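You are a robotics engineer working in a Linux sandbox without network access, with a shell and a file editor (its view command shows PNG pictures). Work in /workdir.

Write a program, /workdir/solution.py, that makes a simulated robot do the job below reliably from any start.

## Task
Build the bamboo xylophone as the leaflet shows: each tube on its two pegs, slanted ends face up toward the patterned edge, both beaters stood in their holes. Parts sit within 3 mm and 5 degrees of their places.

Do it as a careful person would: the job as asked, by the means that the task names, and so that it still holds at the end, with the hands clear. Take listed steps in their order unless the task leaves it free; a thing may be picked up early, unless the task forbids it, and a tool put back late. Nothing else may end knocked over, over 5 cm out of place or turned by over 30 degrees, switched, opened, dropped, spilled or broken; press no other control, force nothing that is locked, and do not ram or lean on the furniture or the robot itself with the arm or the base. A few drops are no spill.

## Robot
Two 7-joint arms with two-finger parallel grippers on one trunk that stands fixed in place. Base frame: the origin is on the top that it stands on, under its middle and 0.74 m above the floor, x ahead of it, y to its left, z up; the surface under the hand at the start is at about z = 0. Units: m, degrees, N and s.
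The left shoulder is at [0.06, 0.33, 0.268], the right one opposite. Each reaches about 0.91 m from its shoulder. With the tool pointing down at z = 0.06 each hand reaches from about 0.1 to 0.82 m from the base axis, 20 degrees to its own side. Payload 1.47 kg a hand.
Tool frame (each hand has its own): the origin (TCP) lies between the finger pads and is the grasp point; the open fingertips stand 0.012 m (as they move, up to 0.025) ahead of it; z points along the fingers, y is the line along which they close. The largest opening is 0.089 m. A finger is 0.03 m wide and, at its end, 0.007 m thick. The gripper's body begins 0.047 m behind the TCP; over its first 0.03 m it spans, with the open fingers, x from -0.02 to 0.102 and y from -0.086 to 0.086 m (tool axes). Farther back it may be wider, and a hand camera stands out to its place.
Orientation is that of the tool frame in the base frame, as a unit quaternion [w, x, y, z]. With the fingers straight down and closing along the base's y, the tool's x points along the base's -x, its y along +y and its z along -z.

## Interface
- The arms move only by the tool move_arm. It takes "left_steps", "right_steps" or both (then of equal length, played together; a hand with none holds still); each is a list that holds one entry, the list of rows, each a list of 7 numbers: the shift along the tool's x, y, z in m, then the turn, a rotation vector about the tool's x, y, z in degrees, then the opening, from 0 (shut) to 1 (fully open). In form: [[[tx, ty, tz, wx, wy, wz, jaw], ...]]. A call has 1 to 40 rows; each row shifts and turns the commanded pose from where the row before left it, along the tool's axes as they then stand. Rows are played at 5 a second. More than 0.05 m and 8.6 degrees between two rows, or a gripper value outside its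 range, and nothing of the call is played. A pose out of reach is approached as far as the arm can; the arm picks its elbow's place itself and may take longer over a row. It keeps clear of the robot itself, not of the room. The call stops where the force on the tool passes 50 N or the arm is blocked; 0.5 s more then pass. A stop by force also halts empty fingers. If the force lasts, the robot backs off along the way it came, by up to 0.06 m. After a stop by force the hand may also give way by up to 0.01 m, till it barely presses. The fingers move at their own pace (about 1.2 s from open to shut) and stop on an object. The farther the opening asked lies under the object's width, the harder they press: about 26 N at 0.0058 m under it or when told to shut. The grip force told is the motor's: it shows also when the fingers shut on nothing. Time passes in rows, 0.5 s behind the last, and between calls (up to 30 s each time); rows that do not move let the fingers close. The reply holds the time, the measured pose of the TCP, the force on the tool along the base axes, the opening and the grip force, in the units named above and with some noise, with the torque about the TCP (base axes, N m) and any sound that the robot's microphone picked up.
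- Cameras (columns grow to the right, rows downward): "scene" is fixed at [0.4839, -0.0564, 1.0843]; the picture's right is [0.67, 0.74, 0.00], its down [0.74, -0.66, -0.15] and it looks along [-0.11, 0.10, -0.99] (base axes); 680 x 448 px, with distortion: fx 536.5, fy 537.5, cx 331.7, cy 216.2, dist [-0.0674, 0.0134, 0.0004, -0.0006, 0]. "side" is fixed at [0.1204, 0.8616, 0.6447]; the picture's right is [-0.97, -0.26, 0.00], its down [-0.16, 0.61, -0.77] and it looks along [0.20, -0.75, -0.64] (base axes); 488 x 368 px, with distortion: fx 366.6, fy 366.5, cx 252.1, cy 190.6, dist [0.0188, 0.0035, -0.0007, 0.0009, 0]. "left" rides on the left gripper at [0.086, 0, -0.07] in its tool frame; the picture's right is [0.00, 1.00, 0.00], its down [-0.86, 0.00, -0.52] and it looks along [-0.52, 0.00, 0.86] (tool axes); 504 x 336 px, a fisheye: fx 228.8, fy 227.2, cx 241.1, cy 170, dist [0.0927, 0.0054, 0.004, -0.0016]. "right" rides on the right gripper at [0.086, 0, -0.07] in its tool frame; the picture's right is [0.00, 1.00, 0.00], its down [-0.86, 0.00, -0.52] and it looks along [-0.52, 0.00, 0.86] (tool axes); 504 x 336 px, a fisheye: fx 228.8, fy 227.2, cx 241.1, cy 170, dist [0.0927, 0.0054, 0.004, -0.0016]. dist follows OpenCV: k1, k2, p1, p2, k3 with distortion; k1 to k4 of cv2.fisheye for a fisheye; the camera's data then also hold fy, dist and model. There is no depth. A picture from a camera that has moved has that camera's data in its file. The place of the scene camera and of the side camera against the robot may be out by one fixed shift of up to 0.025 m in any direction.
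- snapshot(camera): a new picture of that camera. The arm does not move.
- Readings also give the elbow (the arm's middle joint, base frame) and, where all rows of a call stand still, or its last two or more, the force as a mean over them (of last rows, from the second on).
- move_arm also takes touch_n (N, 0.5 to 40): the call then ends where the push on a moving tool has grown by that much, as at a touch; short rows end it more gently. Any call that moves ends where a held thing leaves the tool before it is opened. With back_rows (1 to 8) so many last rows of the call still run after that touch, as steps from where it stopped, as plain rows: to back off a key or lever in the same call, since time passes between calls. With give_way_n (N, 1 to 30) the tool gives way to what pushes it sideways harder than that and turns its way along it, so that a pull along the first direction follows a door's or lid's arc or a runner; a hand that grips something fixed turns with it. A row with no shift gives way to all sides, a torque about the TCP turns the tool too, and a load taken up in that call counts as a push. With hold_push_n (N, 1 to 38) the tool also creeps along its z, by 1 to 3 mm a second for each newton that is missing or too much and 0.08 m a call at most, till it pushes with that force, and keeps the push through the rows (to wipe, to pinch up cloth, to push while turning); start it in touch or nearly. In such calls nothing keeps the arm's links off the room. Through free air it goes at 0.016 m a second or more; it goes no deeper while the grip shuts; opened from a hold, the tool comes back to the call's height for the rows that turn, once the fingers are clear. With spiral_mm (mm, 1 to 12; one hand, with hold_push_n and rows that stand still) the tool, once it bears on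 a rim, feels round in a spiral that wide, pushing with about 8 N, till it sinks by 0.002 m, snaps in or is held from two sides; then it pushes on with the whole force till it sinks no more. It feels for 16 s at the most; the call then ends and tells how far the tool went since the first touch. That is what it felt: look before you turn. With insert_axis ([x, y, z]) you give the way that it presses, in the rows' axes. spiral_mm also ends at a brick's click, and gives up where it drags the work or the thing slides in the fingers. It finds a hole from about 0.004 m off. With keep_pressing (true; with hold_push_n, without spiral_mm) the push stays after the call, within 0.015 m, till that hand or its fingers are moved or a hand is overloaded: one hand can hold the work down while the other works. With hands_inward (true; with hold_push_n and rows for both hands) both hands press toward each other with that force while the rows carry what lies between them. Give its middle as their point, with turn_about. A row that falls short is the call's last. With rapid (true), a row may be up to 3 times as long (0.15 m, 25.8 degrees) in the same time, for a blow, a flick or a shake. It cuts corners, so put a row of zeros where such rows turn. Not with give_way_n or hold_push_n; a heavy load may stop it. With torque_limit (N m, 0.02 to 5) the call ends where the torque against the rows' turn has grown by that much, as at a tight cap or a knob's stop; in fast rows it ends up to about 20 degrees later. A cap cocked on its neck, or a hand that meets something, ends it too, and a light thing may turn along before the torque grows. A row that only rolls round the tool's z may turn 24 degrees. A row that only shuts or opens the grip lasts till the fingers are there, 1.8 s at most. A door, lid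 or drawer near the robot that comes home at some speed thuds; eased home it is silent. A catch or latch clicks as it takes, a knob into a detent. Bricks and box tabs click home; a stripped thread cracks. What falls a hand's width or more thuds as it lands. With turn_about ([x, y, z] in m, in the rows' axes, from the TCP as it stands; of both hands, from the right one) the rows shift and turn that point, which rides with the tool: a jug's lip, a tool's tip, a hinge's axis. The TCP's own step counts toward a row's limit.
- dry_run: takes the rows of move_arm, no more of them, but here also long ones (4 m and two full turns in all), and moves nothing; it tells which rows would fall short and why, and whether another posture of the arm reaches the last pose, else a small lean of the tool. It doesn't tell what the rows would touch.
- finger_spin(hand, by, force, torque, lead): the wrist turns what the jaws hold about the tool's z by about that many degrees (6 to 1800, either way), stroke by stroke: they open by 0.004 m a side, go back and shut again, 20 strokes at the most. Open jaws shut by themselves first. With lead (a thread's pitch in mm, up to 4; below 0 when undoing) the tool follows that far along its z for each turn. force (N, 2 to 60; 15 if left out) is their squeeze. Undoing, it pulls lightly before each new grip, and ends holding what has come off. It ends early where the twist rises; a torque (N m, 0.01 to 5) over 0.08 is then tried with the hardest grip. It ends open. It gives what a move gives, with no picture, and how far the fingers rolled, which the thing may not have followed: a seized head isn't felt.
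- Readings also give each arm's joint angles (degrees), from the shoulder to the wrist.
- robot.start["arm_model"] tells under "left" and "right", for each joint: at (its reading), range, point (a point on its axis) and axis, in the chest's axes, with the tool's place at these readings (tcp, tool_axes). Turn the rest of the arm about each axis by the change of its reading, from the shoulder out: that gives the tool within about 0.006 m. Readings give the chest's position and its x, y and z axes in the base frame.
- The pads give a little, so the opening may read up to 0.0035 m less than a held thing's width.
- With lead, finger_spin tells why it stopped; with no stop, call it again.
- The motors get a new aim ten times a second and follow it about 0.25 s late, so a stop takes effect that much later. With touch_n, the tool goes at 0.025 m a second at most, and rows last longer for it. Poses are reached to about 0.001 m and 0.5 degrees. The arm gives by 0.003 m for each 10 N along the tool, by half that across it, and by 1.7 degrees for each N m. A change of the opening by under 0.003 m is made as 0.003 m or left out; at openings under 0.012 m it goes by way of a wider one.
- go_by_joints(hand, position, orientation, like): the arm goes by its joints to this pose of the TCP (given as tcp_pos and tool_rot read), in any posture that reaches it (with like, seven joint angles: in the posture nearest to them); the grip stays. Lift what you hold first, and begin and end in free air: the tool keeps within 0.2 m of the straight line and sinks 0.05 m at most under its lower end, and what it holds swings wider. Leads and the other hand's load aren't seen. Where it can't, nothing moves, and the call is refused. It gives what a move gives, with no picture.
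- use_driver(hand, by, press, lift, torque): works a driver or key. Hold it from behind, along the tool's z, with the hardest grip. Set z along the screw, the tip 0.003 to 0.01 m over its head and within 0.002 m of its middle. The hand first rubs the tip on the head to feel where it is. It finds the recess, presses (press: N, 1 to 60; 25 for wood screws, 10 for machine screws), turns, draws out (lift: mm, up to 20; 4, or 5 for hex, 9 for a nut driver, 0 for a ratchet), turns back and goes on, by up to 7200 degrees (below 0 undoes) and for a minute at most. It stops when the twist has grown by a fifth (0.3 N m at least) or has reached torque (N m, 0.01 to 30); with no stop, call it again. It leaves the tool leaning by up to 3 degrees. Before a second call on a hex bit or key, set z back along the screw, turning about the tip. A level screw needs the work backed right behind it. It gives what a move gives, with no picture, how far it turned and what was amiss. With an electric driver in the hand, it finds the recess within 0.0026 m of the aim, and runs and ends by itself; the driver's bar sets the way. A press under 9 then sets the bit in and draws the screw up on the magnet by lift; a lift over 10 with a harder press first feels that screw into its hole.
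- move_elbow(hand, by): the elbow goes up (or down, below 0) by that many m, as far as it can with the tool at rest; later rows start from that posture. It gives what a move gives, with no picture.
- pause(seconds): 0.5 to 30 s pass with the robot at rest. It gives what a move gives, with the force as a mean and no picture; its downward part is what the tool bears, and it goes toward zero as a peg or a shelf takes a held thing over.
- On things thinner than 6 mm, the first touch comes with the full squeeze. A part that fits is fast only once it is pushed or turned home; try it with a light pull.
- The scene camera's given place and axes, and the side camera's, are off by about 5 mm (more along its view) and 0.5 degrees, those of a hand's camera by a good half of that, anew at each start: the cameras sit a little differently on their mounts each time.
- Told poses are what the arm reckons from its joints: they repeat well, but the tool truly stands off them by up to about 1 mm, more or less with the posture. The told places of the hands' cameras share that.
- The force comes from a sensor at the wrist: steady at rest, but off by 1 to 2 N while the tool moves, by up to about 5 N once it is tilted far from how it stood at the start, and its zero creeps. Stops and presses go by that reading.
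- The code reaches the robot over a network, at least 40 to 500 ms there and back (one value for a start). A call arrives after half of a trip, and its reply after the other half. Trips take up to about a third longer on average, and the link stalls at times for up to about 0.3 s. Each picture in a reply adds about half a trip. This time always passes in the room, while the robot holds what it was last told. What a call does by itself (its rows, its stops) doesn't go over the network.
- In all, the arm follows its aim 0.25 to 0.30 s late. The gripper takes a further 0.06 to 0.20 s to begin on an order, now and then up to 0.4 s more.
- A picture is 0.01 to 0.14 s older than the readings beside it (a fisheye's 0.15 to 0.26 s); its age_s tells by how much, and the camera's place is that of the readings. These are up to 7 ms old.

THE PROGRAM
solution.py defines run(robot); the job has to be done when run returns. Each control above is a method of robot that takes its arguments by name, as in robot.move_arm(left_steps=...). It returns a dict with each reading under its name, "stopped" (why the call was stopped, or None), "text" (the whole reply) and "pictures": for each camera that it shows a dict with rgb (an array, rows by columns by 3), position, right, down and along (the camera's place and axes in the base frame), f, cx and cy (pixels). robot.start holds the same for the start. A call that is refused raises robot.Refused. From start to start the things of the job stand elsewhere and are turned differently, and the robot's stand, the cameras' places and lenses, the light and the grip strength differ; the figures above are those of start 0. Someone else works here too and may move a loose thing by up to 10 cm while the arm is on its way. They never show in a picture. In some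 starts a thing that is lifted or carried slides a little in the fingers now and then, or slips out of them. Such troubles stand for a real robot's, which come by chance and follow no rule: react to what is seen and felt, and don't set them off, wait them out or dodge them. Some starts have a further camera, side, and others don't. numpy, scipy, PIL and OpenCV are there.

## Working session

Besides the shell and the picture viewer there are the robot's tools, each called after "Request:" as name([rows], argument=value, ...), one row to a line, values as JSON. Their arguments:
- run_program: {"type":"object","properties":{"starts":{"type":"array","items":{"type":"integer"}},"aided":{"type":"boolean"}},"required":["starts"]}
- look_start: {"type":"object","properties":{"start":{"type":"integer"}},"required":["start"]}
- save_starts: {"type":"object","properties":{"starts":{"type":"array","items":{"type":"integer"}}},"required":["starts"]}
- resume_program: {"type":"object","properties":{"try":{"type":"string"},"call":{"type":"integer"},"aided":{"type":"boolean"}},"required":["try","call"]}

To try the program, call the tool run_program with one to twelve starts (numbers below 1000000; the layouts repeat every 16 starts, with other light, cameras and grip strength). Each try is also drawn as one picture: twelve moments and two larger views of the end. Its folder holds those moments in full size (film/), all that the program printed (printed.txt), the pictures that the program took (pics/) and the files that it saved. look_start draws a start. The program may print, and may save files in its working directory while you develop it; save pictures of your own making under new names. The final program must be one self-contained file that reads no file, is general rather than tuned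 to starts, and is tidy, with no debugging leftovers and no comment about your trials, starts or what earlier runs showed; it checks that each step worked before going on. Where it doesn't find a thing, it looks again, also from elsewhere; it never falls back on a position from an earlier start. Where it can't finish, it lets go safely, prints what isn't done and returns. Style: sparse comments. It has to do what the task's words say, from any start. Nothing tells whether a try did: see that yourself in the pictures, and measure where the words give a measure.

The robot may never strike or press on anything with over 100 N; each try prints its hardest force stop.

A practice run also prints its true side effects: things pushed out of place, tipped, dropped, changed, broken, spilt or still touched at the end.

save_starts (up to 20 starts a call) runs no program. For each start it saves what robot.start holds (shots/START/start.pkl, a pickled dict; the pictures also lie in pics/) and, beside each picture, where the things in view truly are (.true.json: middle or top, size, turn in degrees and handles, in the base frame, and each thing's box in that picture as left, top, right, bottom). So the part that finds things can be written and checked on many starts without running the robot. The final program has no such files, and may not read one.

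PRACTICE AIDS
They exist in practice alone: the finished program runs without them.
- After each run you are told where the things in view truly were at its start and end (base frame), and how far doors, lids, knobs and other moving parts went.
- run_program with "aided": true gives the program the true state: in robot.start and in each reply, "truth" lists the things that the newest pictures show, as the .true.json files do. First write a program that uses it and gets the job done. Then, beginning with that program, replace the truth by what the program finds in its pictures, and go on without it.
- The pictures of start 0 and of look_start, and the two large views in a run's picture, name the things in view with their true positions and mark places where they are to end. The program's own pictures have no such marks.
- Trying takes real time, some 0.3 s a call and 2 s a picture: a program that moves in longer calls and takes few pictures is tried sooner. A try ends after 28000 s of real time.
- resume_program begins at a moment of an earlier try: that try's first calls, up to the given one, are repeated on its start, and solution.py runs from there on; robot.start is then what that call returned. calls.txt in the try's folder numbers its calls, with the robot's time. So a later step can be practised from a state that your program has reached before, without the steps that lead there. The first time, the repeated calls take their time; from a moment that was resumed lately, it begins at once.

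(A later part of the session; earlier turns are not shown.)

```bash
cd /workdir && cat p2_vision.py
```

```text
# ---------------------------------------------------------------- seeing

def segment_gap(a, b, c, d):
    """Least distances between the segments a-b and c-d."""
    u, v, w = b - a, d - c, a - c
    uu, vv, uv, uw, vw = dot(u, u), dot(v, v), dot(u, v), dot(u, w), dot(v, w)
    s = np.clip((uv * vw - vv * uw) / np.maximum(uu * vv - uv ** 2, 1e-14), 0, 1)
    t = np.clip((uv * s + vw) / vv, 0, 1)
    s = np.clip((uv * t - uw) / uu, 0, 1)
    return norm(w + s[..., None] * u - t[..., None] * v, axis=-1)


def fingertip(opening):
    """How far the fingertips stand ahead of the TCP."""
    return np.interp(opening, [0, 0.018, 0.03, 0.05, 0.07, 0.089], [0.0244, 0.0253, 0.0248, 0.0227, 0.0185, 0.012])


def finger_boxes(opening):
    """Fingers and their links in the tool frame, as rows of low and high corner."""
    inner, tip = opening / 2, fingertip(opening)
    boxes = np.array([[[-0.015, inner, tip - 0.009], [0.015, inner + 0.007, tip]],
                      [[-0.015, inner, tip - 0.041], [0.015, inner + 0.0135, tip - 0.009]],
                      [[-0.013, inner, tip - 0.055], [0.013, inner + 0.022, tip - 0.041]],
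                      [[-0.013, 0.006, tip - 0.063], [0.013, inner + 0.036, tip - 0.055]],
                      [[-0.013, 0.006, -0.08], [0.013, min(inner + 0.052, 0.088), tip - 0.063]]])
    return np.vstack([boxes, np.sort(boxes * (1, -1, 1), axis=1)])


def tones(rgb):
    level = np.log((np.maximum(rgb, 0) + 0.08) / 1.08)
    return np.stack([level.mean(-1), level[..., 0] - level[..., 1], level[..., 1] - level[..., 2]], -1)


def misfit(tone, colour):
    return (((tone - PALETTE[colour, :3]) / PALETTE[colour, 3:]) ** 2).sum(-1)


class View:
    """One picture of a hand camera, white balanced on the table."""

    def __init__(self, picture, tool, opening, mount):
        self.lens = {key: np.array(picture[key], float) for key in ('f', 'fy', 'cx', 'cy', 'dist')}
        self.tool, self.opening = tool, opening
        self.remount(mount)
        self.rgb = cv2.GaussianBlur(np.asarray(picture['rgb'], np.float32), (0, 0), 0.6)
        self.rgb /= self.white()
        self.odds = None

    def remount(self, mount):
        self.camera = self.tool @ mount
        self.eye = self.camera[:3, 3]

    def white(self):
        points = grid(np.arange(0.05, 0.5, 0.01), np.arange(-0.6, 0.6, 0.01), [0])
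        seen = self.read(self.rgb, points[self.open_to(points)])
        if len(seen) < 50:
            seen = self.rgb[:200:4, ::4].reshape(-1, 3)
        tone = tones(seen / np.percentile(seen, 75))
        seen = seen[(norm(tone[:, 1:], axis=1) < 0.22) & (tone[:, 0] > -0.7)]
        for width in (0.2, 0.1):
            if len(seen) < 20:
                return np.median(self.rgb, (0, 1))
            white = np.median(seen, 0)
            seen = seen[norm(tones(seen / white) * (0.4, 1, 1), axis=1) < width]
        return white

    def project(self, points):
        x, y, z = np.moveaxis((points - self.eye) @ self.camera[:3, :3], -1, 0)
        r = np.hypot(x, y)
        angle = np.arctan2(r, z)
        scale = angle * np.polyval(np.r_[self.lens['dist'][::-1], 1], np.minimum(angle, 1.4) ** 2) / np.maximum(r, 1e-9)
        return self.lens['f'] * scale * x + self.lens['cx'], self.lens['fy'] * scale * y + self.lens['cy']

    def read(self, image, points):
        u, v = self.project(points)
        u, v = np.clip(u, 0, image.shape[1] - 1.001), np.clip(v, 0, image.shape[0] - 1.001)
        i, j = v.astype(int), u.astype(int)
        a, b = (v - i)[..., None], (u - j)[..., None]
        return (image[i, j] * (1 - b) + image[i, j + 1] * b) * (1 - a) + (image[i + 1, j] * (1 - b) + image[i + 1, j + 1] * b) * a

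    def open_to(self, points):
        """Which points lie in the picture and are not behind the fingers."""
        u, v = self.project(points)
        if not hasattr(self, 'mask'):
            self.mask = np.zeros(self.rgb.shape[:2], np.uint8)
            self.mask[4:-16, 4:-4] = 1
            rows, columns = np.indices(self.mask.shape)
            self.mask[np.hypot(columns - self.lens['cx'], rows - self.lens['cy']) > 1.15 * self.lens['f']] = 0
            for box in finger_boxes(self.opening):
                corners = grid(*box.T)
                edges = np.vstack([corners + t * (corners[k] - corners) for k in range(8) for t in (0, 0.25, 0.5)])
                hull = cv2.convexHull(np.int32(np.c_[self.project(apply(self.tool, edges))].round()))
                cv2.fillConvexPoly(self.mask, hull, 0)
                cv2.polylines(self.mask, [hull], True, 0, 5)
        height, width = self.mask.shape
        return self.mask[np.clip(v, 0, height - 1).astype(int), np.clip(u, 0, width - 1).astype(int)] > 0

    def colours(self):
        """For each pixel, how likely each colour is."""
        if self.odds is None:
            tone = tones(self.rgb)
            odds = np.stack([np.exp(-0.5 * misfit(tone, k)) for k in range(NAMES.index('hole'))], -1)
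            self.odds = np.float32(odds / (odds.sum(-1, keepdims=True) + 0.004))
        return self.odds

    def ignoring(self, rods):
        """A copy in which these rods have no colour."""
        view, kept = copy(self), np.ones(self.rgb.shape[:2], np.uint8)
        for rod in rods:
            for point in between(rod[:3], rod[3:6], 0.004):
                radius = (rod[6] + 0.002) * self.lens['f'] / norm(point - self.eye) + 1.5
                cv2.circle(kept, [int(round(value)) for value in self.project(point)], int(radius), 0, -1)
        view.odds = self.colours() * kept[..., None]
        return view

    def outline(self, shape, pose, others):
        """Points on the edges that a part shows, with the direction across each, its colour and its group."""
        eye = apply(inv(pose), self.eye)
        point, along, out, face, other = np.split(shape.marks[:, :15], 5, axis=1)
        sight = unit(eye - point)
        shown = (dot(face, sight) > np.where(other.any(1), 0, 0.3)) != (dot(other, sight) > 0)
        rows = [np.c_[point, along, out, shape.marks[:, 15:]][shown]]
        for rod in shape.rods:
            axis, radius = unit(rod[3:6] - rod[:3]), rod[6]
            middle = between(rod[:3], rod[3:6], 0.004)
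            across = eye - rod[:3] - dot(eye - rod[:3], axis) * axis
            if norm(across) > 0.2 * norm(eye - middle.mean(0)):
                lean = radius / norm(across)
                for side in (1, -1):
                    out = side * np.cross(axis, unit(across)) * np.sqrt(max(1 - lean ** 2, 0)) + lean * unit(across)
                    rows.append(np.c_[middle + radius * out, np.tile(np.r_[axis, out, rod[7], 0], (len(middle), 1))])
        rows = np.vstack(rows)
        point, along, out = apply(pose, rows[:, :3]), rows[:, 3:6] @ pose[:3, :3].T, rows[:, 6:9] @ pose[:3, :3].T
        sight = unit(self.eye - point)
        across = np.cross(along, sight)
        shown = self.open_to(point) & (norm(across, axis=1) > 0.3 * norm(along, axis=1))
        for rods, skip, margin in ((placed_rods(shape, pose), 0.012, -0.0015), (others, 0, 0.001)):
            near = (point + skip * sight)[shown, None]
            shown[shown] = (segment_gap(near, self.eye, rods[:, :3], rods[:, 3:6]) > rods[:, 6] + margin).all(1)
        across = unit(across) * np.sign(dot(across, out))[:, None]
        return point[shown], across[shown], rows[shown, 9].astype(int), rows[shown, 10].astype(int)

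    def edges(self, point, across, colour, reach):
        """How many pixels outward the edge of that colour lies from each point (NaN if there is none)."""
        pixel = norm(point - self.eye, axis=1) / self.lens['f']
        steps = np.arange(-reach - 2, reach + 2.1, 0.5)
        rgb = self.read(self.rgb, point[:, None] + steps[:, None] * (pixel[:, None] * across)[:, None])
        mix = rgb @ np.array([[0.1, 1, 0], [0.2, -1, 1], [0.05, 0, -1]])
        slope = norm(mix[:, 6:-2] - mix[:, 2:-6], axis=-1)
        wrong = np.sqrt(misfit(tones(rgb), colour[:, None]))
        inside, outside = np.minimum(wrong[:, :-8], wrong[:, 1:-7]), np.maximum(wrong[:, 8:], wrong[:, 7:-1])
        worth = np.sqrt(slope) * np.clip(outside - inside, 0, 1.5) / (1 + (inside / 2.5) ** 4) / (1 + (steps[4:-4] / reach) ** 2)
        peak = (slope[:, 1:-1] >= slope[:, :-2]) & (slope[:, 1:-1] > slope[:, 2:]) & (slope[:, 1:-1] > 0.025)
        rows, best = np.arange(len(point)), np.argmax(worth[:, 1:-1] * peak, 1) + 1
        a, b, c = slope[rows, best - 1], slope[rows, best], slope[rows, best + 1]
        offset = steps[best + 4] + 0.25 * (a - c) / np.minimum(a - 2 * b + c, -1e-9)
        return np.where(peak[rows, best - 1] & (worth[rows, best] > 0.04), offset, np.nan), pixel


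NO_RODS = np.zeros((0, 8))


def placed_rods(shape, pose):
    return np.c_[apply(pose, shape.rods[:, :3]), apply(pose, shape.rods[:, 3:6]), shape.rods[:, 6:]]


def solve(slopes, offsets, spreads, start, noise):
    """Robust least squares for a step; each unknown already lies `start` from where it is expected."""
    step = np.zeros(len(spreads))
    for width in (4, 2, 1, 0.6, 0.6):
        weight = 1 / (1 + ((offsets - slopes @ step) / width) ** 2) ** 2 / noise ** 2
        step = np.linalg.solve(slopes.T @ (slopes * weight[:, None]) + np.diag(1 / spreads ** 2),
                               slopes.T @ (weight * offsets) - start / spreads ** 2)
    return step, offsets - slopes @ step


def measure(view, shape, pose, others, reach, pivot):
    """Edge offsets, how they change as the part moves about a pivot and with each colour's bias, and their groups."""
    point, across, colour, group = view.outline(shape, pose, others)
    offset, pixel = view.edges(point, across, colour, reach)
    local, across = apply(inv(pivot), point), across @ pivot[:3, :3]
    slopes = np.c_[across, np.radians(np.cross(local, across))] / pixel[:, None]
    return offset, slopes, np.eye(len(NAMES))[colour], group


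def nudged(pose, pivot, step):
    return pose @ pivot @ shift(step[:3]) @ turn(step[3:6]) @ inv(pivot)


def fit(shape, pose, views, spreads, others=NO_RODS, members=(), pivot=None, reaches=(9, 5, 3, 2, 2)):
    """The pose at which a part's edges meet those in the pictures, and the share found of each group of edges.

    The spreads (mm and degrees) say how far off the given pose may be, in the axes of the pivot, a frame on the part.
    Members are shapes with their poses on the part.
    """
    pivot = shift(shape.centre) if pivot is None else pivot
    spreads = np.r_[np.array(spreads[:3]) / 1000, spreads[3:], [0.2] * len(NAMES)]
    moved, pieces = np.zeros(len(spreads)), [(shape, np.eye(4)), *members]
    for reach in reaches:
        rods = [placed_rods(piece, pose @ place) for piece, place in pieces]
        data = [measure(view, piece, pose @ place, np.vstack([others] + rods[:k] + rods[k + 1:]), reach, pose @ pivot)
                for view in views for k, (piece, place) in enumerate(pieces)]
        offset, slopes, biases, group = map(np.concatenate, zip(*data))
        found = ~np.isnan(offset)
        step, rest = solve(np.c_[slopes, biases][found], offset[found], spreads, moved, max(0.5, 0.05 * found.sum() ** 0.5))
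        moved[:6] += step[:6]
        pose = nudged(pose, pivot, step)
    found[found] = abs(rest) < 0.9
    return pose, np.array([found[group == g].sum() / ((group == g).sum() + 3) for g in range(3)])


def track(shape, starts, views, spreads, others=NO_RODS, pivot=None):
    """Fits a part from each start until it stays put. The first start wins unless another fits clearly better."""
    fits = []
    for pose in starts:
        for _ in range(5):
            last, (pose, found) = pose, fit(shape, pose, views, spreads, others, pivot=pivot)
            if abs(apply(pose - last, shape.balls[:, :3])).max() < 0.001:
                break
        fits.append((found[0] * (1 + found[2]) + found[1] + 0.15 * (not fits), pose, found))
    return max(fits, key=lambda item: item[0])[1:]


def centres(shape, poses):
    return poses[..., :3, :3] @ shape.centre + poses[..., :3, 3]


def twists(shape, rolls):
    """Turns of a part about its long axis, as it lies and end for end."""
    flips = np.eye(4), turn(Y * 180)
    return [shift(shape.centre) @ flip @ turn(shape.spine * roll) @ shift(-shape.centre) for flip in flips for roll in rolls]


def odds_at(points, colours, views):
    """How likely it is that each row of points has these colours; near views count most."""
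    total, count = np.zeros(points.shape[:2]), np.full(points.shape[:2], 1e-3)
    for view in views:
        near = view.open_to(points[:, ::5]).any(1)
        u, v = view.project(points[near])
        odds = view.colours()
        i, j = np.clip(v + 0.5, 0, odds.shape[0] - 1).astype(int), np.clip(u + 0.5, 0, odds.shape[1] - 1).astype(int)
        sure = view.mask[i, j] / dot(points[near] - view.eye, points[near] - view.eye) ** 2
        total[near] += sure * odds[i, j, colours]
        count[near] += sure
    return total / count


def likeness(shape, poses, views):
    """How well the colours in the pictures agree with the part at each of these poses."""
    scores = [[]]
    for batch in np.array_split(poses, len(poses) // 4000 + 1):
        points = shape.spots[:, :3] @ batch[:, :3, :3].transpose(0, 2, 1) + batch[:, None, :3, 3]
        scores.append(odds_at(points, shape.spots[:, 3].astype(int), views) @ shape.spots[:, 4])
    return np.concatenate(scores)


def coloured_points(colour, views, heights, step):
    points = grid(*[np.arange(low, high, step) for low, high in TABLE.T], heights)
    return points[odds_at(points[:, None], NAMES.index(colour), views)[:, 0] > 0.25]


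def best_places(shape, views, poses, spreads):
    """The three likeliest places near these poses, best first, with their scores."""
    scores, found = likeness(shape, poses, views), []
    while len(found) < 6 and scores.max(initial=0) > 0.1:
        pose = poses[np.argmax(scores)]
        scores[norm(centres(shape, poses) - centres(shape, pose), axis=1) < 0.025] = 0
        for size in (1, 1, 0.5, 0.5, 0.25, 0.25):
            steps, middle = RANDOM.normal(size=(250, 6)) * spreads * size, centres(shape, pose)
            trials = np.r_[[pose], shift(middle + steps[:, :3]) @ turn(steps[:, 3:]) @ shift(-middle) @ pose]
            if spreads[2]:
                trials = np.r_[trials, pose @ twists(shape, range(0, 360, 10))]
            score = likeness(shape, trials, views)
            pose = trials[np.argmax(score)]
        found.append((score.max(), pose))
    return sorted(found, key=lambda item: -item[0])[:3]


def search_level(shape, views, height, step):
    """Searches for a part that lies level with its centre at a known height."""
    seeds = coloured_points(shape.colour, views, [height], step)
    poses = shift(seeds)[:, None] @ turn(grid([0], [0], range(0, 360, 10))) @ shift(-shape.centre)
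    return best_places(shape, views, poses.reshape(-1, 4, 4), np.array([step, step, 0, 0, 0, 6]))


def search_fallen(shape, views, others, near, radius, count=60000):
    """Searches for a part in any attitude, most closely around a point. The others are the rods of the known parts."""
    views = [view.ignoring(others[others[:, 7] == NAMES.index(shape.colour)]) for view in views]
    seeds = coloured_points(shape.colour, views, np.arange(0.007, 0.15, 0.006), 0.006)
    if not len(seeds):
        return []
    weight = 1 / (1 + (norm((seeds - near)[:, :2], axis=1) / radius) ** 4)
    seeds = RANDOM.choice(seeds, count, p=weight / weight.sum())
    yaw, roll = RANDOM.uniform(-180, 180, (2, count, 1))
    pitch = RANDOM.normal(size=(count, 1)) * RANDOM.choice([3, 15, 60], (count, 1))
    level = inv(frame(shape.centre, shape.spine, np.cross(shape.spine, Y)))
    poses = shift(seeds) @ turn(Z * yaw) @ turn(Y * pitch) @ turn(X * roll) @ level
    return best_places(shape, views, poses, np.array([0.004] * 3 + [4] * 3))


def calibrate(shape, pose, mount, groups):
    """How a hand camera truly sits on its mount, from views of one flat thing that lies on the table.

    The views of a group differ only in the wrist's roll, so they share the arm's own small error.
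    """
    spreads = np.r_[0.01, 0.01, 0.0002, 0.03, 0.03, 5, [0.003] * 3, [0.4] * 3, [0.2] * len(NAMES),
                    np.tile([0.0006] * 3 + [0.1] * 3, len(groups))]
    moved, pivot = np.zeros(len(spreads)), shift(shape.centre)
    for reach in (9, 6, 4, 2, 2, 2):
        offsets, rows = [], []
        for k, group in enumerate(groups):
            seen = nudged(pose, pivot, moved[-6 * len(groups):][6 * k:])
            for view in group:
                view.remount(mount)
                offset, slopes, biases, _ = measure(view, shape, seen, NO_RODS, reach, seen @ pivot)
                relative = inv(view.camera) @ seen @ pivot
                push, twist = slopes[:, :3] @ relative[:3, :3].T, slopes[:, 3:] @ relative[:3, :3].T
                offsets.append(offset)
                rows.append(np.c_[slopes, -push, -twist - np.radians(np.cross(relative[:3, 3], push)), biases,
                                  np.kron(np.eye(len(groups))[k], slopes)])
        offset, rows = np.concatenate(offsets), np.vstack(rows)
        found = ~np.isnan(offset)
        step, rest = solve(rows[found], offset[found], spreads, moved, 0.2)
        step[12:12 + len(NAMES)] = 0
        moved += step
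        pose, mount = nudged(pose, pivot, step), mount @ shift(step[6:9]) @ turn(step[9:12])
    print('   groups', (moved[-6 * len(groups):].reshape(-1, 6) * ([1000] * 3 + [1] * 3))[-2:].ravel(), np.median(abs(rest)))  #D
    return mount, pose, (abs(rest) < 0.6).sum() / max(len(offset), 1)


def contrast(shape, poses, views):
    """How sharply the brightness changes across a leaflet's edges at each of these poses. Its plate shows only from behind."""
    rotations, plate = poses[:, :3, :3].transpose(0, 2, 1), shape.marks[:, 16] > 0
    points, along = shape.marks[:, :3] @ rotations + poses[:, None, :3, 3], shape.marks[:, 3:6] @ rotations
    total, count = np.zeros((2, *points.shape[:2]))
    for view in views:
        level = np.log(view.rgb.mean(-1, keepdims=True) + 0.1)
        facing = dot(shape.marks[:1, 9:12] @ rotations, unit(view.eye - points[:, :1]))
        seen = view.open_to(points) & np.where(plate, facing < 0.05, abs(facing) > 0.08)
        point, sight = points[seen], points[seen] - view.eye
        step = 2 * np.maximum(norm(sight, axis=1, keepdims=True), 0.5) / view.lens['f']
        across = step * unit(np.cross(along[seen], sight))
        change = [abs(view.read(level, point + d) - view.read(level, point - d))[:, 0] for d in (across, np.cross(across, unit(sight)))]
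        total[seen] += np.clip((change[0] - 2 * change[1]) / 0.1, 0, 1)
        count[seen] += 1
    total, count = (values.reshape(len(poses), 7, 10).sum(2) for values in (total, count))
    weight = np.where(plate[::10], 0.6 * count / (count + 5), 1)
    return np.exp(dot(weight, np.log(total / (count + 2) + 0.03)) / weight.sum(1))


def straight_lines(view, height, cell=0.002):
    """The ends of the long straight lines in a picture, supposing that they lie at this height."""
    corner = np.array([0, view.eye[1] - 0.45, height])
    points = corner + cell * grid(range(375), range(450), [0])
    flat = np.clip(150 * view.read(view.rgb, points).mean(-1), 0, 255).reshape(375, 450)
    lines = cv2.createLineSegmentDetector().detect(np.uint8(flat.T))[0]
    lines = [] if lines is None else corner + cell * lines.reshape(-1, 2, 2) @ np.eye(2, 3)
    return [(a, b) for a, b in lines if 0.1 < norm(b - a) < 0.44 and view.open_to((a + b) / 2)]


def find_leaflets(shape, views):
    """Each long straight line is tried as a leaflet's top edge and as its foot."""
    poses, found, leaflets = [], [], []
    for view, edge, side in product(views, (LEAFLET_TOP, LEAFLET_FOOT), (1, -1)):
        for a, b in straight_lines(view, edge[2]):
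            slides = np.arange(norm(b - a) / 2 - 0.22, 0.22 - norm(b - a) / 2, 0.008)[:, None]
            poses += [pose for pose in frame((a + b) / 2, side * (b - a), Z) @ shift(slides * X - edge) if 0.15 < pose[0, 3] < 0.8]
    poses, steps = np.reshape(poses, (-1, 4, 4)), grid(*[(0, 1, -1)] * 3)
    scores = np.concatenate([contrast(shape, batch, views) for batch in np.array_split(poses, len(poses) // 3000 + 1)])
    while len(found) < 30 and scores.max(initial=0) > 0.15:
        pose = poses[np.argmax(scores)]
        scores[norm((poses - pose)[:, :2].reshape(-1, 8), axis=1) < 0.06] = 0
        for size in (2, 1, 1, 0.5):
            trials = pose @ shift(size * steps * (0.003, 0.002, 0)) @ turn(size * steps * (0, 0, 0.6))
            score = contrast(shape, trials, views)
            pose = trials[np.argmax(score)]
        found.append((score.max(), pose))
    for score, pose in sorted(found, key=lambda item: -item[0]):
        if all(gap(pose, other)[0] > 0.4 for other in leaflets): print('   leaflet', round(score, 2), show(pose))  #D
        if score > 0.42 and all(gap(pose, other)[0] > 0.4 for other in leaflets):
            leaflets.append(pose)
    return leaflets
```

```bash
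cd /workdir && cat p1_geom.py
```

```text
"""Builds the bamboo xylophone: two trestles, eight tubes and two beaters, guided by the hand cameras."""
from contextlib import suppress
from copy import copy
from itertools import islice, product

import cv2
import numpy as np
from numpy.linalg import inv, norm
from scipy.spatial import cKDTree
from scipy.spatial.transform import Rotation

# Lengths are in m and angles in degrees; a pose is a 4 x 4 matrix.
X, Y, Z = np.eye(3)
TABLE = np.array([[-0.05, -0.9], [0.75, 0.9]])
RANDOM = np.random.default_rng(0)


def unit(v):
    return v / np.maximum(norm(v, axis=-1, keepdims=True), 1e-12)


def dot(a, b):
    return (a * b).sum(-1)


def shift(vector):
    pose = np.zeros(np.shape(vector)[:-1] + (4, 4)) + np.eye(4)
    pose[..., :3, 3] = vector
    return pose


def turn(vector):
    pose = np.zeros(np.shape(vector)[:-1] + (4, 4)) + np.eye(4)
    pose[..., :3, :3] = Rotation.from_rotvec(vector, degrees=True).as_matrix()
    return pose


def frame(origin, x, z):
    z = unit(z)
    y = unit(np.cross(z, x))
    pose = shift(origin)
    pose[:3, :3] = np.c_[np.cross(y, z), y, z]
    return pose


def apply(pose, points):
    return np.asarray(points) @ pose[:3, :3].T + pose[:3, 3]


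def rotvec(pose):
    return Rotation.from_matrix(pose[:3, :3]).as_rotvec(degrees=True)


def heading(pose):
    """The turn about the vertical, read from the x axis or, if that stands upright, from the y axis."""
    if abs(pose[2, 0]) < 0.9:
        return np.degrees(np.arctan2(pose[1, 0], pose[0, 0]))
    return np.degrees(np.arctan2(-pose[0, 1], pose[1, 1]))


def tilt(pose):
    return np.degrees(np.arccos(np.clip(pose[2, 2], -1, 1)))


def wrap(angle):
    return (angle + 180) % 360 - 180


def gap(a, b):
    return norm(a[:3, 3] - b[:3, 3]), norm(rotvec(inv(a) @ b))


def grid(*axes):
    return np.stack(np.meshgrid(*axes, indexing='ij'), -1).reshape(-1, len(axes)).astype(float)


def between(a, b, step):
    count = max(int(np.ceil(norm(np.subtract(b, a)) / step)), 1)
    return np.array(a) + (np.arange(count)[:, None] + 0.5) / count * np.subtract(b, a)


def downward(position, yaw, pitch=0):
    """A tool pose with the fingers down and the camera on the side that yaw points away from."""
    return shift(position) @ turn(Z * yaw) @ turn(Y * (180 - pitch))


# ---------------------------------------------------------------- the parts

# Against the table's grey: log brightness, log red / green, log green / blue, and their spreads.
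COLOURS = {
    'pink': (0.24, 0.34, -0.21, 0.35, 0.13, 0.11), 'purple': (-0.30, 0.34, -0.69, 0.4, 0.14, 0.17),
    'blue': (-0.34, -0.42, -0.58, 0.4, 0.16, 0.16), 'teal': (-0.32, -0.76, -0.08, 0.4, 0.22, 0.12),
    'green': (-0.39, -0.57, 0.43, 0.4, 0.18, 0.16), 'yellow': (0.09, 0.09, 0.80, 0.35, 0.11, 0.17),
    'orange': (-0.21, 0.48, 0.56, 0.35, 0.11, 0.14), 'red': (-0.50, 0.97, 0.03, 0.4, 0.2, 0.12),
    'bamboo': (0.05, 0.10, 0.27, 0.28, 0.08, 0.09), 'rail': (-0.65, 0.24, 0.21, 0.3, 0.1, 0.1),
    'board': (-0.62, 0.28, -0.01, 0.28, 0.16, 0.07), 'dark': (-1.25, 0.04, 0.05, 0.35, 0.1, 0.12),
    'grey': (-0.05, 0.0, 0.0, 0.35, 0.06, 0.06), 'hole': (-1.7, 0.1, 0.15, 0.55, 0.5, 0.5)}
NAMES = list(COLOURS)
PALETTE = np.array(list(COLOURS.values()))

TUBE_RADIUS, BORE = 0.009, 0.0065
SLANT, SLANT_START = 1.2, -0.0065
BOARD_TOP = 0.018
LEG_HOLES = [[(-0.06955, side * 0.03135), (0.06955, side * 0.04778)] for side in (1, -1)]
BEATER_HOLES = [(-0.127, 0.025), (-0.127, -0.025)]
STAND_TRESTLES, STAND_BEATERS = ([(x, 0.024), (x, -0.024)] for x in (0.0135, -0.1115))
PEG_X = (np.arange(8) - 3.5) * 0.0282
PEG_TIP = 0.0775 + 0.008 * np.arange(8)
CUSHION = 0.0569 + 0.008 * np.arange(8)
RAIL = 0.0768
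TRESTLE_FOOT = 0.006
BEATER_FOOT, BEATER_HEAD = 0.004, 0.1131
LEAFLET_FOOT, LEAFLET_TOP = np.array([[0, -0.0965, 0], [0, 0.054, 0.263]])


class Shape:
    """A part's model: outlines to fit, coloured spots to search for, and balls to keep clear of."""

    def __init__(self, centre, colour=None, spine=X):
        self.centre, self.colour, self.spine = centre, colour, unit(spine)
        self.rods, self.marks, self.spots, self.balls = np.zeros((0, 8)), np.zeros((0, 17)), np.zeros((0, 5)), np.zeros((0, 4))

    def add(self, table, *columns):
        count = len(columns[0])
        columns = [np.broadcast_to(c, (count, 3) if np.ndim(c) else (count, 1)) for c in columns]
        setattr(self, table, np.vstack([getattr(self, table), np.hstack(columns)]))

    def spot(self, points, colour, weight):
        self.add('spots', np.reshape(points, (-1, 3)), NAMES.index(colour), weight / (np.size(points) / 3))

    def mark(self, points, along, out, colour, face, other=0 * Z, group=0):
        """An edge with the colour inside it. It shows where just one of its two faces does."""
        self.add('marks', points, along, out, face, other, NAMES.index(colour), group)

    def rod(self, a, b, radius, colour):
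        self.add('rods', [a], b, radius, NAMES.index(colour))
        self.add('balls', between(a, b, max(radius, 0.006)), radius)

    def rim(self, centre, axis, radius, colour, kind, count=16, group=0):
        angle = (np.arange(count)[:, None] + 0.5) * 2 * np.pi / count
        side = unit(np.cross(axis, Y))
        radial = np.cos(angle) * side + np.sin(angle) * np.cross(axis, side)
        out, face, other = {'hole': (radial, axis, 0 * Z), 'paint': (axis, radial, 0 * Z),
                            'end': (axis + radial, axis, radial)}[kind]
        self.mark(centre + radius * radial, np.cross(axis, radial), out, colour, face, other, group)

    def slab(self, half_x, half_y, colour):
        for out, along, far, half in ((X, Y, half_x, half_y), (Y, X, half_y, half_x)):
            for side in (1, -1):
                middle = side * far * out + BOARD_TOP * Z
                edge = between(middle - (half - 0.005) * along, middle + (half - 0.005) * along, 0.008)
                self.mark(edge, along, side * out, colour, Z, side * out)
                self.spot(edge[::3] - side * 0.007 * out, colour, 0.15)
                self.spot(edge[::3] + side * 0.022 * out, colour, -0.2)
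        self.spot(grid(np.linspace(-0.7, 0.7, 5) * half_x, [-half_y / 2, 0, half_y / 2], [BOARD_TOP]), colour, 0.4)
        self.add('balls', grid(*[np.linspace(0.008 - h, h - 0.008, int(h / 0.007)) for h in (half_x, half_y)], [0.009]), 0.009)


def board_shape():
    shape = Shape(BOARD_TOP * Z, 'board')
    shape.slab(0.14, 0.075, 'board')
    for hole, radius in zip(LEG_HOLES[0] + LEG_HOLES[1] + BEATER_HOLES, [0.0046] * 4 + [0.0037] * 2):
        shape.rim(np.r_[hole, BOARD_TOP], Z, radius, 'hole', 'hole', group=1)
    return shape


def stand_shape():
    shape = Shape(BOARD_TOP * Z, 'bamboo')
    shape.slab(0.125, 0.0425, 'bamboo')
    return shape


def trestle_shape():
    """x runs from the low end to the high one; z = 0 is the table when the trestle is seated."""
    slope = X + Z * 8 / 28.2
    shape = Shape(RAIL * Z, 'rail', slope)
    ends = RAIL * Z - 0.1078 * slope, RAIL * Z + 0.1078 * slope
    shape.rod(*ends, 0.0058, 'rail')
    for end, side in zip(ends, (-1, 1)):
        shape.rim(end, unit(side * slope), 0.0058, 'rail', 'end', 12)
    for x in (-0.07, 0.07):
        shape.rod((x, 0, BOARD_TOP + 0.004), RAIL * Z + x * slope - 0.008 * Z, 0.0063, 'rail')
        shape.add('balls', [(x, 0, TRESTLE_FOOT + 0.004), (x, 0, BOARD_TOP)], 0.004)
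        shape.spot(between((x, 0, 0.025), RAIL * Z + x * slope, 0.02), 'rail', 0.05)
    for x, top, tip in zip(PEG_X, CUSHION, PEG_TIP):
        shape.rod((x, 0, top + 0.002), (x, 0, tip - 0.003), 0.002, 'bamboo')
        shape.rim(np.array([x, 0, top]), Z, 0.0053, 'dark', 'end', 16, group=1)
        shape.rim(np.array([x, 0, tip - 0.0008]), Z, 0.0008, 'bamboo', 'end', 12, group=2)
        shape.spot([x, 0, top - 0.002], 'dark', 0.03)
        shape.spot([x, 0, tip - 0.008], 'bamboo', 0.02)
    middle = between(*ends, 0.01)
    shape.spot(middle, 'rail', 0.7)
    shape.spot(np.vstack([middle[::2] + 0.014 * Y, middle[::2] - 0.014 * Y]), 'rail', -0.5)
    shape.spot([ends[0] - 0.012 * slope, ends[1] + 0.012 * slope], 'rail', -0.1)
    shape.feet = grid([-0.07, 0.07], [0], [TRESTLE_FOOT])
    return shape


def head_shape():
    shape = Shape(BEATER_HEAD * Z, 'red', Z)
    shape.rod((BEATER_HEAD - 0.005) * Z, (BEATER_HEAD + 0.005) * Z, 0.0079, 'red')
    for side in (1, -1):
        shape.rim((BEATER_HEAD + side * 0.0058) * Z, side * Z, 0.0079, 'red', 'end', 24, group=1)
    return shape


def beater_shape():
    shape = head_shape()
    shape.rod((BEATER_FOOT + 0.003) * Z, (BEATER_HEAD - 0.006) * Z, 0.003, 'bamboo')
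    shape.rim((BEATER_FOOT + 0.0018) * Z, -Z, 0.0027, 'bamboo', 'end', 12, group=2)
    shape.spot(grid([-0.003, 0.003], [-0.003, 0.003], [BEATER_HEAD]), 'red', 0.6)
    shape.spot(grid([-0.015, 0.015], [-0.015, 0.015], [BEATER_HEAD]), 'red', -1)
    stick = between(0.022 * Z, 0.1 * Z, 0.008)
    shape.spot(stick, 'bamboo', 0.6)
    shape.spot(stick[::2, None] + grid([-0.006, 0.006], [-0.006, 0.006], [0]), 'bamboo', -0.5)
    shape.feet = np.array([BEATER_FOOT * Z])
    return shape


def tube_shape(index):
    """x points to the slanted end and z to the side that its cut faces."""
    colour, r, band = NAMES[index], TUBE_RADIUS, 0.013
    shape = Shape(0 * Z, colour)
    half = 0.055 + 0.006 * index
    holes = np.array([X, -X]) * (0.0281 + 0.00328 * index)
    shape.rod(-half * X, -band * X, r, 'bamboo')
    shape.rod(-band * X, band * X, r, colour)
    shape.rod(band * X, (half - 0.016) * X, r, 'bamboo')
    shape.add('balls', [(half - 0.008) * X], r)
    for side in (1, -1):
        shape.rim(side * band * X, side * X, r, colour, 'paint', 24)
    shape.rim(-half * X, -X, r, 'bamboo', 'end', 24, group=2)

    angle = (np.arange(16) + 0.5) * np.pi / 8
    c, s = np.cos(angle), np.sin(angle)
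    for hole, side in product(holes, (1, -1)):
        z = side * np.sqrt(r ** 2 - (0.0026 * s) ** 2)
        shape.mark(hole + np.c_[0.0026 * c, 0.0026 * s, z], np.c_[-s, c, 0 * c], np.c_[c, s, 0 * c], 'hole', side * Z, group=1)

    angle = (np.arange(32) + 0.5) * np.pi / 16
    radial = np.c_[0 * angle, np.cos(angle), np.sin(angle)]
    cut = np.where(radial[:, 2:] * r > SLANT_START, unit(X + SLANT * Z), X)
    edge = r * radial + X * (half - SLANT * np.maximum(r * radial[:, 2:] - SLANT_START, 0))
    shape.mark(edge, np.cross(cut, radial), cut + radial, 'bamboo', cut, radial, group=2)
    cut, radial = cut[radial[:, 2] > 0.2], radial[radial[:, 2] > 0.2]
    edge = BORE * radial + X * (half - SLANT * (BORE * radial[:, 2:] - SLANT_START))
    shape.mark(edge, np.cross(cut, radial), radial - SLANT * X * radial[:, 2:], 'hole', cut, group=2)

    body = np.vstack([between(side * 0.018 * X, side * (half - 0.012) * X, 0.012) for side in (1, -1)])
    shape.spot(grid([-0.009, 0, 0.009], [-0.005, 0.005], [0.003]), colour, 0.5)
    shape.spot(np.vstack([body + 0.005 * Y, body - 0.005 * Y]), 'bamboo', 0.5)
    shape.spot(grid([-0.019, 0.019], [0], [0.003]), colour, -0.3)
    shape.spot(grid([0], [-0.014, 0.014], [0]), colour, -0.3)
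    shape.spot(np.vstack([body + 0.014 * Y, body - 0.014 * Y]), 'bamboo', -0.3)
    shape.feet = holes - r * Z
    return shape


def leaflet_shape():
    """A sheet that leans on two struts over a base plate. It is only an obstacle."""
    shape = Shape(0 * Z)
    foot, top, half = LEAFLET_FOOT, LEAFLET_TOP, 0.21 * X
    edges = [(foot - half, foot + half, 0)]
    for far, group in ((top, 0), (-foot, 1)):
        edges += [(far - half, far + half, group), (foot - half, far - half, group), (foot + half, far + half, group)]
    for a, b, group in edges:
        shape.mark(np.linspace(a, b, 12)[1:-1], unit(b - a), 0 * Z, 'grey', unit(np.cross(X, top - foot)), group=group)
    for u, v in grid(np.linspace(-1, 1, 22), np.linspace(0, 1, 16)):
        shape.add('balls', [u * half + foot + v * (top - foot)], 0.017)
    for side, y, z in grid([-1, 1], np.arange(-0.08, 0.08, 0.02), np.arange(0, 0.19, 0.02)):
        if z <= min(1.75 * (y - foot[1]), 3 * (0.08 - y)):
            shape.add('balls', [(side * 0.128, y, z)], 0.017)
    return shape


def combined(base, members):
    """One shape to search for, made of a base and the parts on it (pairs of shape and pose on the base)."""
    shape = Shape(base.centre, base.colour)
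    shape.spots = np.vstack([base.spots] + [np.c_[apply(pose, s.spots[:, :3]), s.spots[:, 3:]] * (1, 1, 1, 1, 0.3) for s, pose in members])
    shape.spots[:, 4] /= 1 + 0.3 * len(members)
    return shape
```

```bash
cd /workdir && cat p3_motion.py p5_dev.py
```

```text
# ---------------------------------------------------------------- moving

UPPER_ARM, FOREARM, HAND = np.array([[0.0525, 0, 0.293], [-0.0775, 0, 0.3426], [-0.076, 0, 0.2468]])
JOINT_LOW = np.array([-175, -116, -175, 35, -175, -95, -175])
JOINT_HIGH = np.array([175, 118, 175, 181, 175, 178, 175])
WIDEST = 0.089
TRAVEL_HEIGHT = 0.37
BODY_BOXES = np.array([[[-0.035, -0.055, -0.16], [0.035, 0.055, -0.047]], [[-0.057, -0.02, -0.125], [-0.03, 0.02, -0.082]],
                       [[0.076, -0.018, -0.1], [0.114, 0.018, -0.063]], [[0.035, -0.016, -0.128], [0.085, 0.016, -0.08]]])


class Setback(Exception):
    """A step did not go as planned."""


class Surprise(Exception):
    """A part lies another way than the plan took it to."""


def about_z(angle):
    c, s, o = np.cos(angle), np.sin(angle), 0 * angle
    return np.stack([c, -s, o, s, c, o, o, o, o + 1], -1).reshape(np.shape(angle) + (3, 3))


def about_y(angle):
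    c, s, o = np.cos(angle), np.sin(angle), 0 * angle
    return np.stack([c, o, s, o, o + 1, o, -s, o, c], -1).reshape(np.shape(angle) + (3, 3))


def line_of_poses(a, b, step, angle):
    vector = rotvec(inv(a) @ b)
    count = int(max(norm(b[:3, 3] - a[:3, 3]) / step, norm(vector) / angle)) + 1
    return [shift(t * (b - a)[:3, 3]) @ a @ turn(t * vector) for t in np.arange(1, count + 1) / count]


class Room:
    """Everything to keep clear of, as balls (rows of x, y, z and radius)."""

    def __init__(self, balls):
        self.balls, self.tree, self.wide = balls, cKDTree(balls[:, :3]), balls[balls[:, 3] > 0.03]

    def clearance(self, tool, opening, load=None):
        """The least gap to the hand and to the balls that it holds (given in the tool frame)."""
        boxes = np.vstack([finger_boxes(opening), BODY_BOXES])
        balls = self.balls[self.tree.query_ball_point(apply(tool, [0.02, 0, -0.07]), 0.24)]
        local = ((balls[:, :3] - tool[:3, 3]) @ tool[:3, :3])[:, None]
        gaps = norm(np.maximum(np.maximum(boxes[:, 0] - local, local - boxes[:, 1]), 0), axis=-1) - balls[:, 3:]
        lowest = tool[2, 3] + (boxes * tool[2, :3]).min(1).sum(1).min()
        least = min(gaps.min(initial=0.1), lowest)
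        if load is not None:
            load = np.c_[apply(tool, load[:, :3]), load[:, 3]]
            least = min(least, self.gaps(load).min(), (load[:, 2] - load[:, 3]).min())
        return least

    def gaps(self, balls):
        distance, near = self.tree.query(balls[:, :3], 6)
        wide = norm(balls[:, None, :3] - self.wide[:, :3], axis=-1) - self.wide[:, 3]
        return np.c_[distance - self.balls[near, 3], wide].min(1) - balls[:, 3]

    def spares(self, tool, elbow, wrist):
        """Whether the arm's links keep off the room (the robot keeps off itself)."""
        balls = self.balls[(self.balls[:, 2] > 0.05) & (self.balls[:, 3] < 0.03)]
        flange, top = apply(tool, [[0, 0, -0.17], [0, 0, -0.26]])
        for a, b, radius in ((flange, top, 0.047), (top, wrist, 0.055), (wrist, elbow, 0.07)):
            along = np.clip(dot(balls[:, :3] - a, b - a) / dot(b - a, b - a), 0, 1)[:, None]
            if (norm(a + along * (b - a) - balls[:, :3], axis=1) < radius + balls[:, 3]).any() or b[2] < radius + 0.01:
                return False
        return True


class Arm:
    def __init__(self, robot, name):
        self.robot, self.name = robot, name
        self.side = 1 if name == 'left' else -1
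        self.shoulder = np.array([0.06, 0.33 * self.side, 0.268])
        self.signs = np.array([-self.side, 1] * 3 + [-self.side])
        self.read(robot.start)
        self.aim, self.jaw, self.parked = self.pose, WIDEST, False
        picture = robot.start['pictures'][name]
        self.mount = inv(self.pose) @ frame(picture['position'], picture['right'], np.array(picture['along']))

    def read(self, reply):
        w, x, y, z = reply[self.name + '_tool_rot']
        self.pose = shift(reply[self.name + '_tcp_pos'])
        self.pose[:3, :3] = Rotation.from_quat([x, y, z, w]).as_matrix()
        self.joints = np.array(reply[self.name + '_joint angles'])
        self.opening = reply[self.name + '_gripper_width']
        self.force = np.array(reply[self.name + '_wrist_force'])
        self.reply = reply  #D
        return reply.get('stopped')

    def chain(self, joints):
        """The tool's pose, and each joint's axis and place."""
        angles = np.radians(joints) * self.signs
        turns = about_z(angles), about_y(angles)
        rotation, point, axes, points = np.eye(3), self.shoulder, [], []
        for k, link in enumerate((0 * Z, 0 * Z, UPPER_ARM, FOREARM, 0 * Z, HAND, 0 * Z)):
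            axes.append(rotation[:, 2 - k % 2] * self.signs[k])
            points.append(point)
            rotation = rotation @ turns[k % 2][k]
            point = point + rotation @ link
        pose = shift(point)
        pose[:3, :3] = rotation * (-1, -1, 1)
        return pose, np.array(axes), np.array(points)

    def postures(self, pose):
        """Joint angles that reach a pose, the most natural first."""
        q7 = np.radians(np.tile(np.arange(-174, 175, 1.0), 2))
        hand = pose[:3, :3] @ about_z(-q7 - np.pi)
        wrist = pose[:3, 3] - hand @ HAND - self.shoulder
        upper, fore = norm(UPPER_ARM), norm(FOREARM)
        with np.errstate(invalid='ignore'):
            q4 = np.arccos((dot(wrist, wrist) - upper ** 2 - fore ** 2) / (2 * upper * fore))
            q4 += np.arctan2(UPPER_ARM[0], UPPER_ARM[2]) - np.arctan2(FOREARM[0], FOREARM[2])
            a, b = about_y(-q4) @ UPPER_ARM + FOREARM, np.einsum('nji,nj->ni', hand, wrist)
            q5 = np.arcsin(-b[:, 1] / a[:, 0])
        q5[len(q5) // 2:] = np.pi - q5[len(q5) // 2:]
        q6 = np.arctan2(a[:, 0] * np.cos(q5), a[:, 2]) - np.arctan2(b[:, 0], b[:, 2])
        r = hand @ about_y(-q6) @ about_z(-q5) @ about_y(-q4)
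        q = np.c_[np.arctan2(r[:, 1, 2], r[:, 0, 2]), np.arccos(np.clip(r[:, 2, 2], -1, 1)),
                  np.arctan2(r[:, 2, 1], -r[:, 2, 0]), q4, q5, q6, q7]
        q = wrap(np.degrees(np.vstack([q, q * (1, -1, 1, 1, 1, 1, 1) + np.pi * np.array([1, 0, 1, 0, 0, 0, 0])])) * self.signs)
        q = q[(np.minimum(q - JOINT_LOW, JOINT_HIGH - q) > 2).all(1) & (abs(q[:, [2, 4]]) < 90).all(1)]
        return q[np.argsort(self.strain(q))]

    @staticmethod
    def strain(joints):
        margin = np.minimum(joints - JOINT_LOW, JOINT_HIGH - joints)
        return (np.maximum(20 - margin, 0) ** 2).sum(-1) / 100 + (joints[..., 2] / 60) ** 2 + (joints[..., 4] / 60) ** 2

    def crowding(self, pose):
        """A cost for coming close to the other arm's shoulder."""
        return 60 * max(0.2 - norm((apply(pose, -0.12 * Z) - self.shoulder * (1, -1, 1))[:2]), 0)

    def follow(self, joints, poses, room):
        """The joint angles after the tool has passed through these poses, or None if the arm can't do that."""
        last = self.chain(joints)[0]
        for waypoint in poses:
            for pose in line_of_poses(last, waypoint, 0.04, 12):
                for attempt in range(6):
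                    tool, axes, points = self.chain(joints)
                    error = np.r_[(pose - tool)[:3, 3], np.radians(rotvec(pose @ inv(tool)))]
                    if norm(error) < 0.003:
                        break
                    joints = joints + np.degrees(np.linalg.pinv(np.c_[np.cross(axes, tool[:3, 3] - points), axes].T) @ error)
                if attempt == 5 or (np.minimum(joints - JOINT_LOW, JOINT_HIGH - joints) < 2).any():
                    return None
                if not room.spares(tool, points[3], points[4]):
                    return None
            last = waypoint
        return joints

    def rows(self, poses, step, angle):
        rows, last = [], self.aim
        for waypoint in poses:
            for pose in line_of_poses(last, waypoint, step, angle):
                change = inv(last) @ pose
                rows.append([float(v) for v in (*change[:3, 3], *rotvec(change), self.jaw / WIDEST)])
                last = pose
        return rows

    def can_follow(self, poses):
        try:
            text = self.robot.dry_run(**{self.name + '_steps': [self.rows(poses, 1, 90)]})['text']
        except self.robot.Refused as refusal:
            text = str(refusal)
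        if 'every row is in reach' not in text: print('   dry run:', text[:400])  #D
        return 'every row is in reach' in text

    def play(self, rows, **options):
        self.parked = False
        return self.read(self.robot.move_arm(**{self.name + '_steps': [rows]}, **options))

    def move(self, poses, step=0.035, **options):
        """Goes through the poses in straight lines; returns why it stopped short, if it did."""
        rows, stopped = self.rows(poses, step, 7), None
        for first in range(0, len(rows), 40):
            stopped = stopped or self.play(rows[first:first + 40], **options)
        distance, angle = gap(self.pose, poses[-1])
        MOVES.append((self.name, self.aim, poses[-1], self.pose, stopped, options))  #D
        if (distance > 0.002 or angle > 1) and not options.get('touch_n') == 3: print('   off', show(inv(poses[-1]) @ self.pose), stopped and stopped[:200])  #D
        if not stopped and (distance > 0.012 or angle > 5):
            stopped = 'it fell short'
        self.aim = self.pose if stopped or distance > 0.002 or angle > 1.2 else poses[-1]
        return stopped

    def go(self, poses, **options):
        stopped = self.move(poses, **options)
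        if stopped:
            raise Setback(f'the {self.name} arm stopped: {stopped}')

    def jump(self, pose, joints=None, halve=True):
        """Goes by the joints, which is safe only at the travel height."""
        joints = next(iter(self.postures(pose)), None) if joints is None else joints
        if joints is None:
            return False
        x, y, z, w = Rotation.from_matrix(pose[:3, :3]).as_quat().tolist()
        try:
            reply = self.robot.go_by_joints(hand=self.name, position=pose[:3, 3].tolist(), orientation=[w, x, y, z], like=joints.tolist())
        except self.robot.Refused as refusal:
            print('   refused', show(pose), joints, refusal)  #D
            middle = (self.joints + joints) / 2
            halfway = self.chain(middle)[0]
            halfway[2, 3] = max(halfway[2, 3], TRAVEL_HEIGHT)
            return halve and self.jump(halfway, middle, False) and self.jump(pose, joints, False)
        stopped = self.read(reply)
        self.aim, self.parked = self.pose if stopped or gap(pose, self.pose)[0] > 0.003 else pose, False
        return not stopped

    def grip(self, opening):
        if opening != self.jaw:
            self.jaw = opening
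            self.play(self.rows([self.aim], 1, 1))

    def look(self):
        self.read(self.robot.pause(seconds=0.5))
        picture = self.robot.snapshot(camera=self.name)['pictures'][self.name]
        record(self, picture)  #D
        return View(picture, self.pose, self.opening, self.mount)


def find_routes(arm, joints, room, start, end, opening, load=None):
    """Yields ways from one tool pose to another, low and short ones first, each with the joint angles at its end."""
    least = np.clip(min(room.clearance(pose, opening, load) for pose in (start, end)) - 0.001, -0.002, 0.001)
    a, b = start[:3, 3], end[:3, 3]
    levels = np.unique(np.r_[a[2], b[2], np.arange(min(a[2], b[2]) + 0.025, 0.42, 0.025)])
    swing = wrap(heading(end) - heading(start))
    aside = unit(np.cross(b - a, Z))
    high_ways = []
    for detour, yaw in product((0, 0.07, -0.07, 0.15, -0.15), (swing, swing - 360 * np.sign(swing))):
        lean = rotvec(inv(turn(Z * yaw) @ start) @ end)
        count = int(max((norm(b - a) + 2 * abs(detour)) / 0.025, abs(yaw) / 10, norm(lean) / 8)) + 1
        track = [shift((a + t * (b - a) + np.sin(np.pi * t) * detour * aside) * (1, 1, 0)) @ turn(Z * yaw * t) @ shift(-a) @ start @ turn(t * lean)
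                 for t in np.linspace(0, 1, count + 1)]
        if arm.follow(joints, [shift((a[2] + k / count * (b - a)[2]) * Z) @ pose for k, pose in enumerate(track)], NO_ROOM) is None:
            continue
        margins = np.minimum(least + 0.006 * np.minimum(np.arange(count + 1), np.arange(count, -1, -1)), 0.014)
        free = np.array([[room.clearance(shift(z * Z) @ pose, opening, load) for z in levels] for pose in track]) >= margins[:, None]
        poses = [shift(levels[level] * Z) @ track[k] for k, level in lowest_way(free, levels, *np.searchsorted(levels, (a[2], b[2])))]
        last = arm.follow(joints, poses, room) if poses else None
        if last is not None:
            top = max(pose[2, 3] for pose in poses)
            if top < max(a[2], b[2]) + 0.12:
                yield poses, last
            else:
                high_ways.append((top, poses, last))
    for _, poses, last in sorted(high_ways, key=lambda way: way[0]):
        yield poses, last


def lowest_way(free, levels, first, last):
    """The lowest way through a table of free places (along the track by height), as pairs of indices."""
    ways = {first: (0, [])}
    for k, column in enumerate(free):
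        runs = np.cumsum(~column)
        reached = {}
        for level in np.flatnonzero(column):
            options = [(cost + 3 * abs(levels[level] - levels[old]) + levels[level], way + [(k, old)] + [(k, level)] * int(old != level))
                       for old, (cost, way) in ways.items() if column[old] and runs[old] == runs[level]]
            if options:
                reached[level] = min(options)
        ways = reached
    return ways[last][1] if last in ways else []


NO_ROOM = Room(np.zeros((0, 4)))



import pickle, traceback, time, base64
np.set_printoptions(precision=2, suppress=True, linewidth=170)
LOG, MOVES, JOB, STATES, TRUTH = [], [], [], {}, []
RESUME = globals().get('RESUME')
def show(pose):
    return np.r_[pose[:3, 3] * 1000, Rotation.from_matrix(pose[:3, :3]).as_euler('ZYX', degrees=True)]
def everything(j):
    return [j.board, j.stand] + j.parts
def pose_of(t):
    return None if t.base is not None and t.base.place is None else t.pose
def record(arm, picture):
    p = dict(picture); p.update(name=arm.name, pose={arm.name: (arm.pose[:3, 3], arm.pose[:3, :3])}, width={arm.name: arm.opening}, mount=arm.mount)
    j = JOB[0]
    p['parts'] = {t.name: pose_of(t) for t in everything(j)}; p['holding'] = j.hold and j.hold.pose; p['aim'] = arm.aim; p['truth'] = list(TRUTH)
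    p['bases'] = {t.name: t.base and t.base.name for t in everything(j)}
    print('   [pic %d c%d t=%.0f]' % (len(LOG), arm.robot.count, arm.reply['t']), end='')
    LOG.append(p)
def state(j):
    h = j.hold
    return dict(parts={t.name: (t.place, t.base and t.base.name) for t in everything(j)}, seen={t.name: t.last_seen for t in everything(j)},
                hold=h and dict(part=h.part.name, arm=h.arm.name, grasp=dict(vars(h.grasp)), origin=(h.origin[0], h.origin[1] and h.origin[1].name), pivot=h.pivot, pose=h.pose),
                arms=[(a.mount, a.aim, a.jaw, a.parked) for a in j.arms], surveys=j.surveys)
class Counting:
    def __init__(self, robot):
        self.robot, self.count, self.start, self.Refused = robot, RESUME['call'] if RESUME else 0, robot.start, robot.Refused
    def __getattr__(self, name):
        def call(**kw):
            if JOB and hasattr(JOB[0], 'hold'): STATES[self.count] = state(JOB[0])
            self.count += 1
            reply = getattr(self.robot, name)(**kw)
            if name == 'snapshot' and reply.get('truth'):
                j = JOB[0]; truth = reply['truth']; truth = truth['things'] if isinstance(truth, dict) else truth
                TRUTH[:] = truth
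            return reply
        return call
_run, _init = run, Job.__init__
def _new(self, robot):
    JOB.append(self)
    if RESUME:
        robot.start = dict(robot.pause(seconds=0.5)); robot.start['pictures'] = {n: dict(position=[0, 0, 0], right=[1, 0, 0], along=[0, 0, 1]) for n in ('left', 'right')}
    _init(self, robot)
    if RESUME:
        names = {t.name: t for t in everything(self)}
        for n, (place, base) in sorted(RESUME['parts'].items(), key=lambda i: i[1][1] is not None): names[n].put(place, names.get(base))
        for n, p in RESUME.get('seen', {}).items(): names[n].last_seen = p
        for a, (a.mount, aim, a.jaw, a.parked) in zip(self.arms, RESUME['arms']): a.aim = aim if gap(aim, a.pose)[0] < 0.002 else a.pose
        self.fixed, self.calibrated, self.surveys = RESUME['fixed'], True, RESUME.get('surveys', 1)
        h = RESUME.get('hold')
        if h:
            self.hold = H = Hold.__new__(Hold); H.grasp = Grasp.__new__(Grasp); vars(H.grasp).update(h['grasp'])
            H.part, H.arm, H.pivot, H.pose = names[h['part']], self.arms[h['arm'] == 'left'], h['pivot'], h['pose']
            H.origin = h['origin'][0], names.get(h['origin'][1])
        self.names = names
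        if 'TEST' in globals(): TEST(self)
Job.__init__ = _new
def run(robot):
    import io, contextlib
    out = io.StringIO(); t0 = time.process_time(); robot = Counting(robot)
    with contextlib.redirect_stdout(out):
        try:
            _run(robot)
        except SystemExit:
            pass
        except Exception:
            traceback.print_exc(file=out)
    STATES[robot.count] = state(JOB[0]); STATES['fixed'] = JOB[0].fixed
    open('dev.txt', 'w').write(out.getvalue())
    pickle.dump(LOG, open('log.pkl', 'wb')); pickle.dump(MOVES, open('moves.pkl', 'wb')); pickle.dump(STATES, open('states.pkl', 'wb'))
    lines = [l[:150] for l in out.getvalue().splitlines() if not l.startswith((' ', '=='))]
    print('\n'.join(lines[-8:])); print('cpu', round(time.process_time() - t0), 'pics', len(LOG))
```

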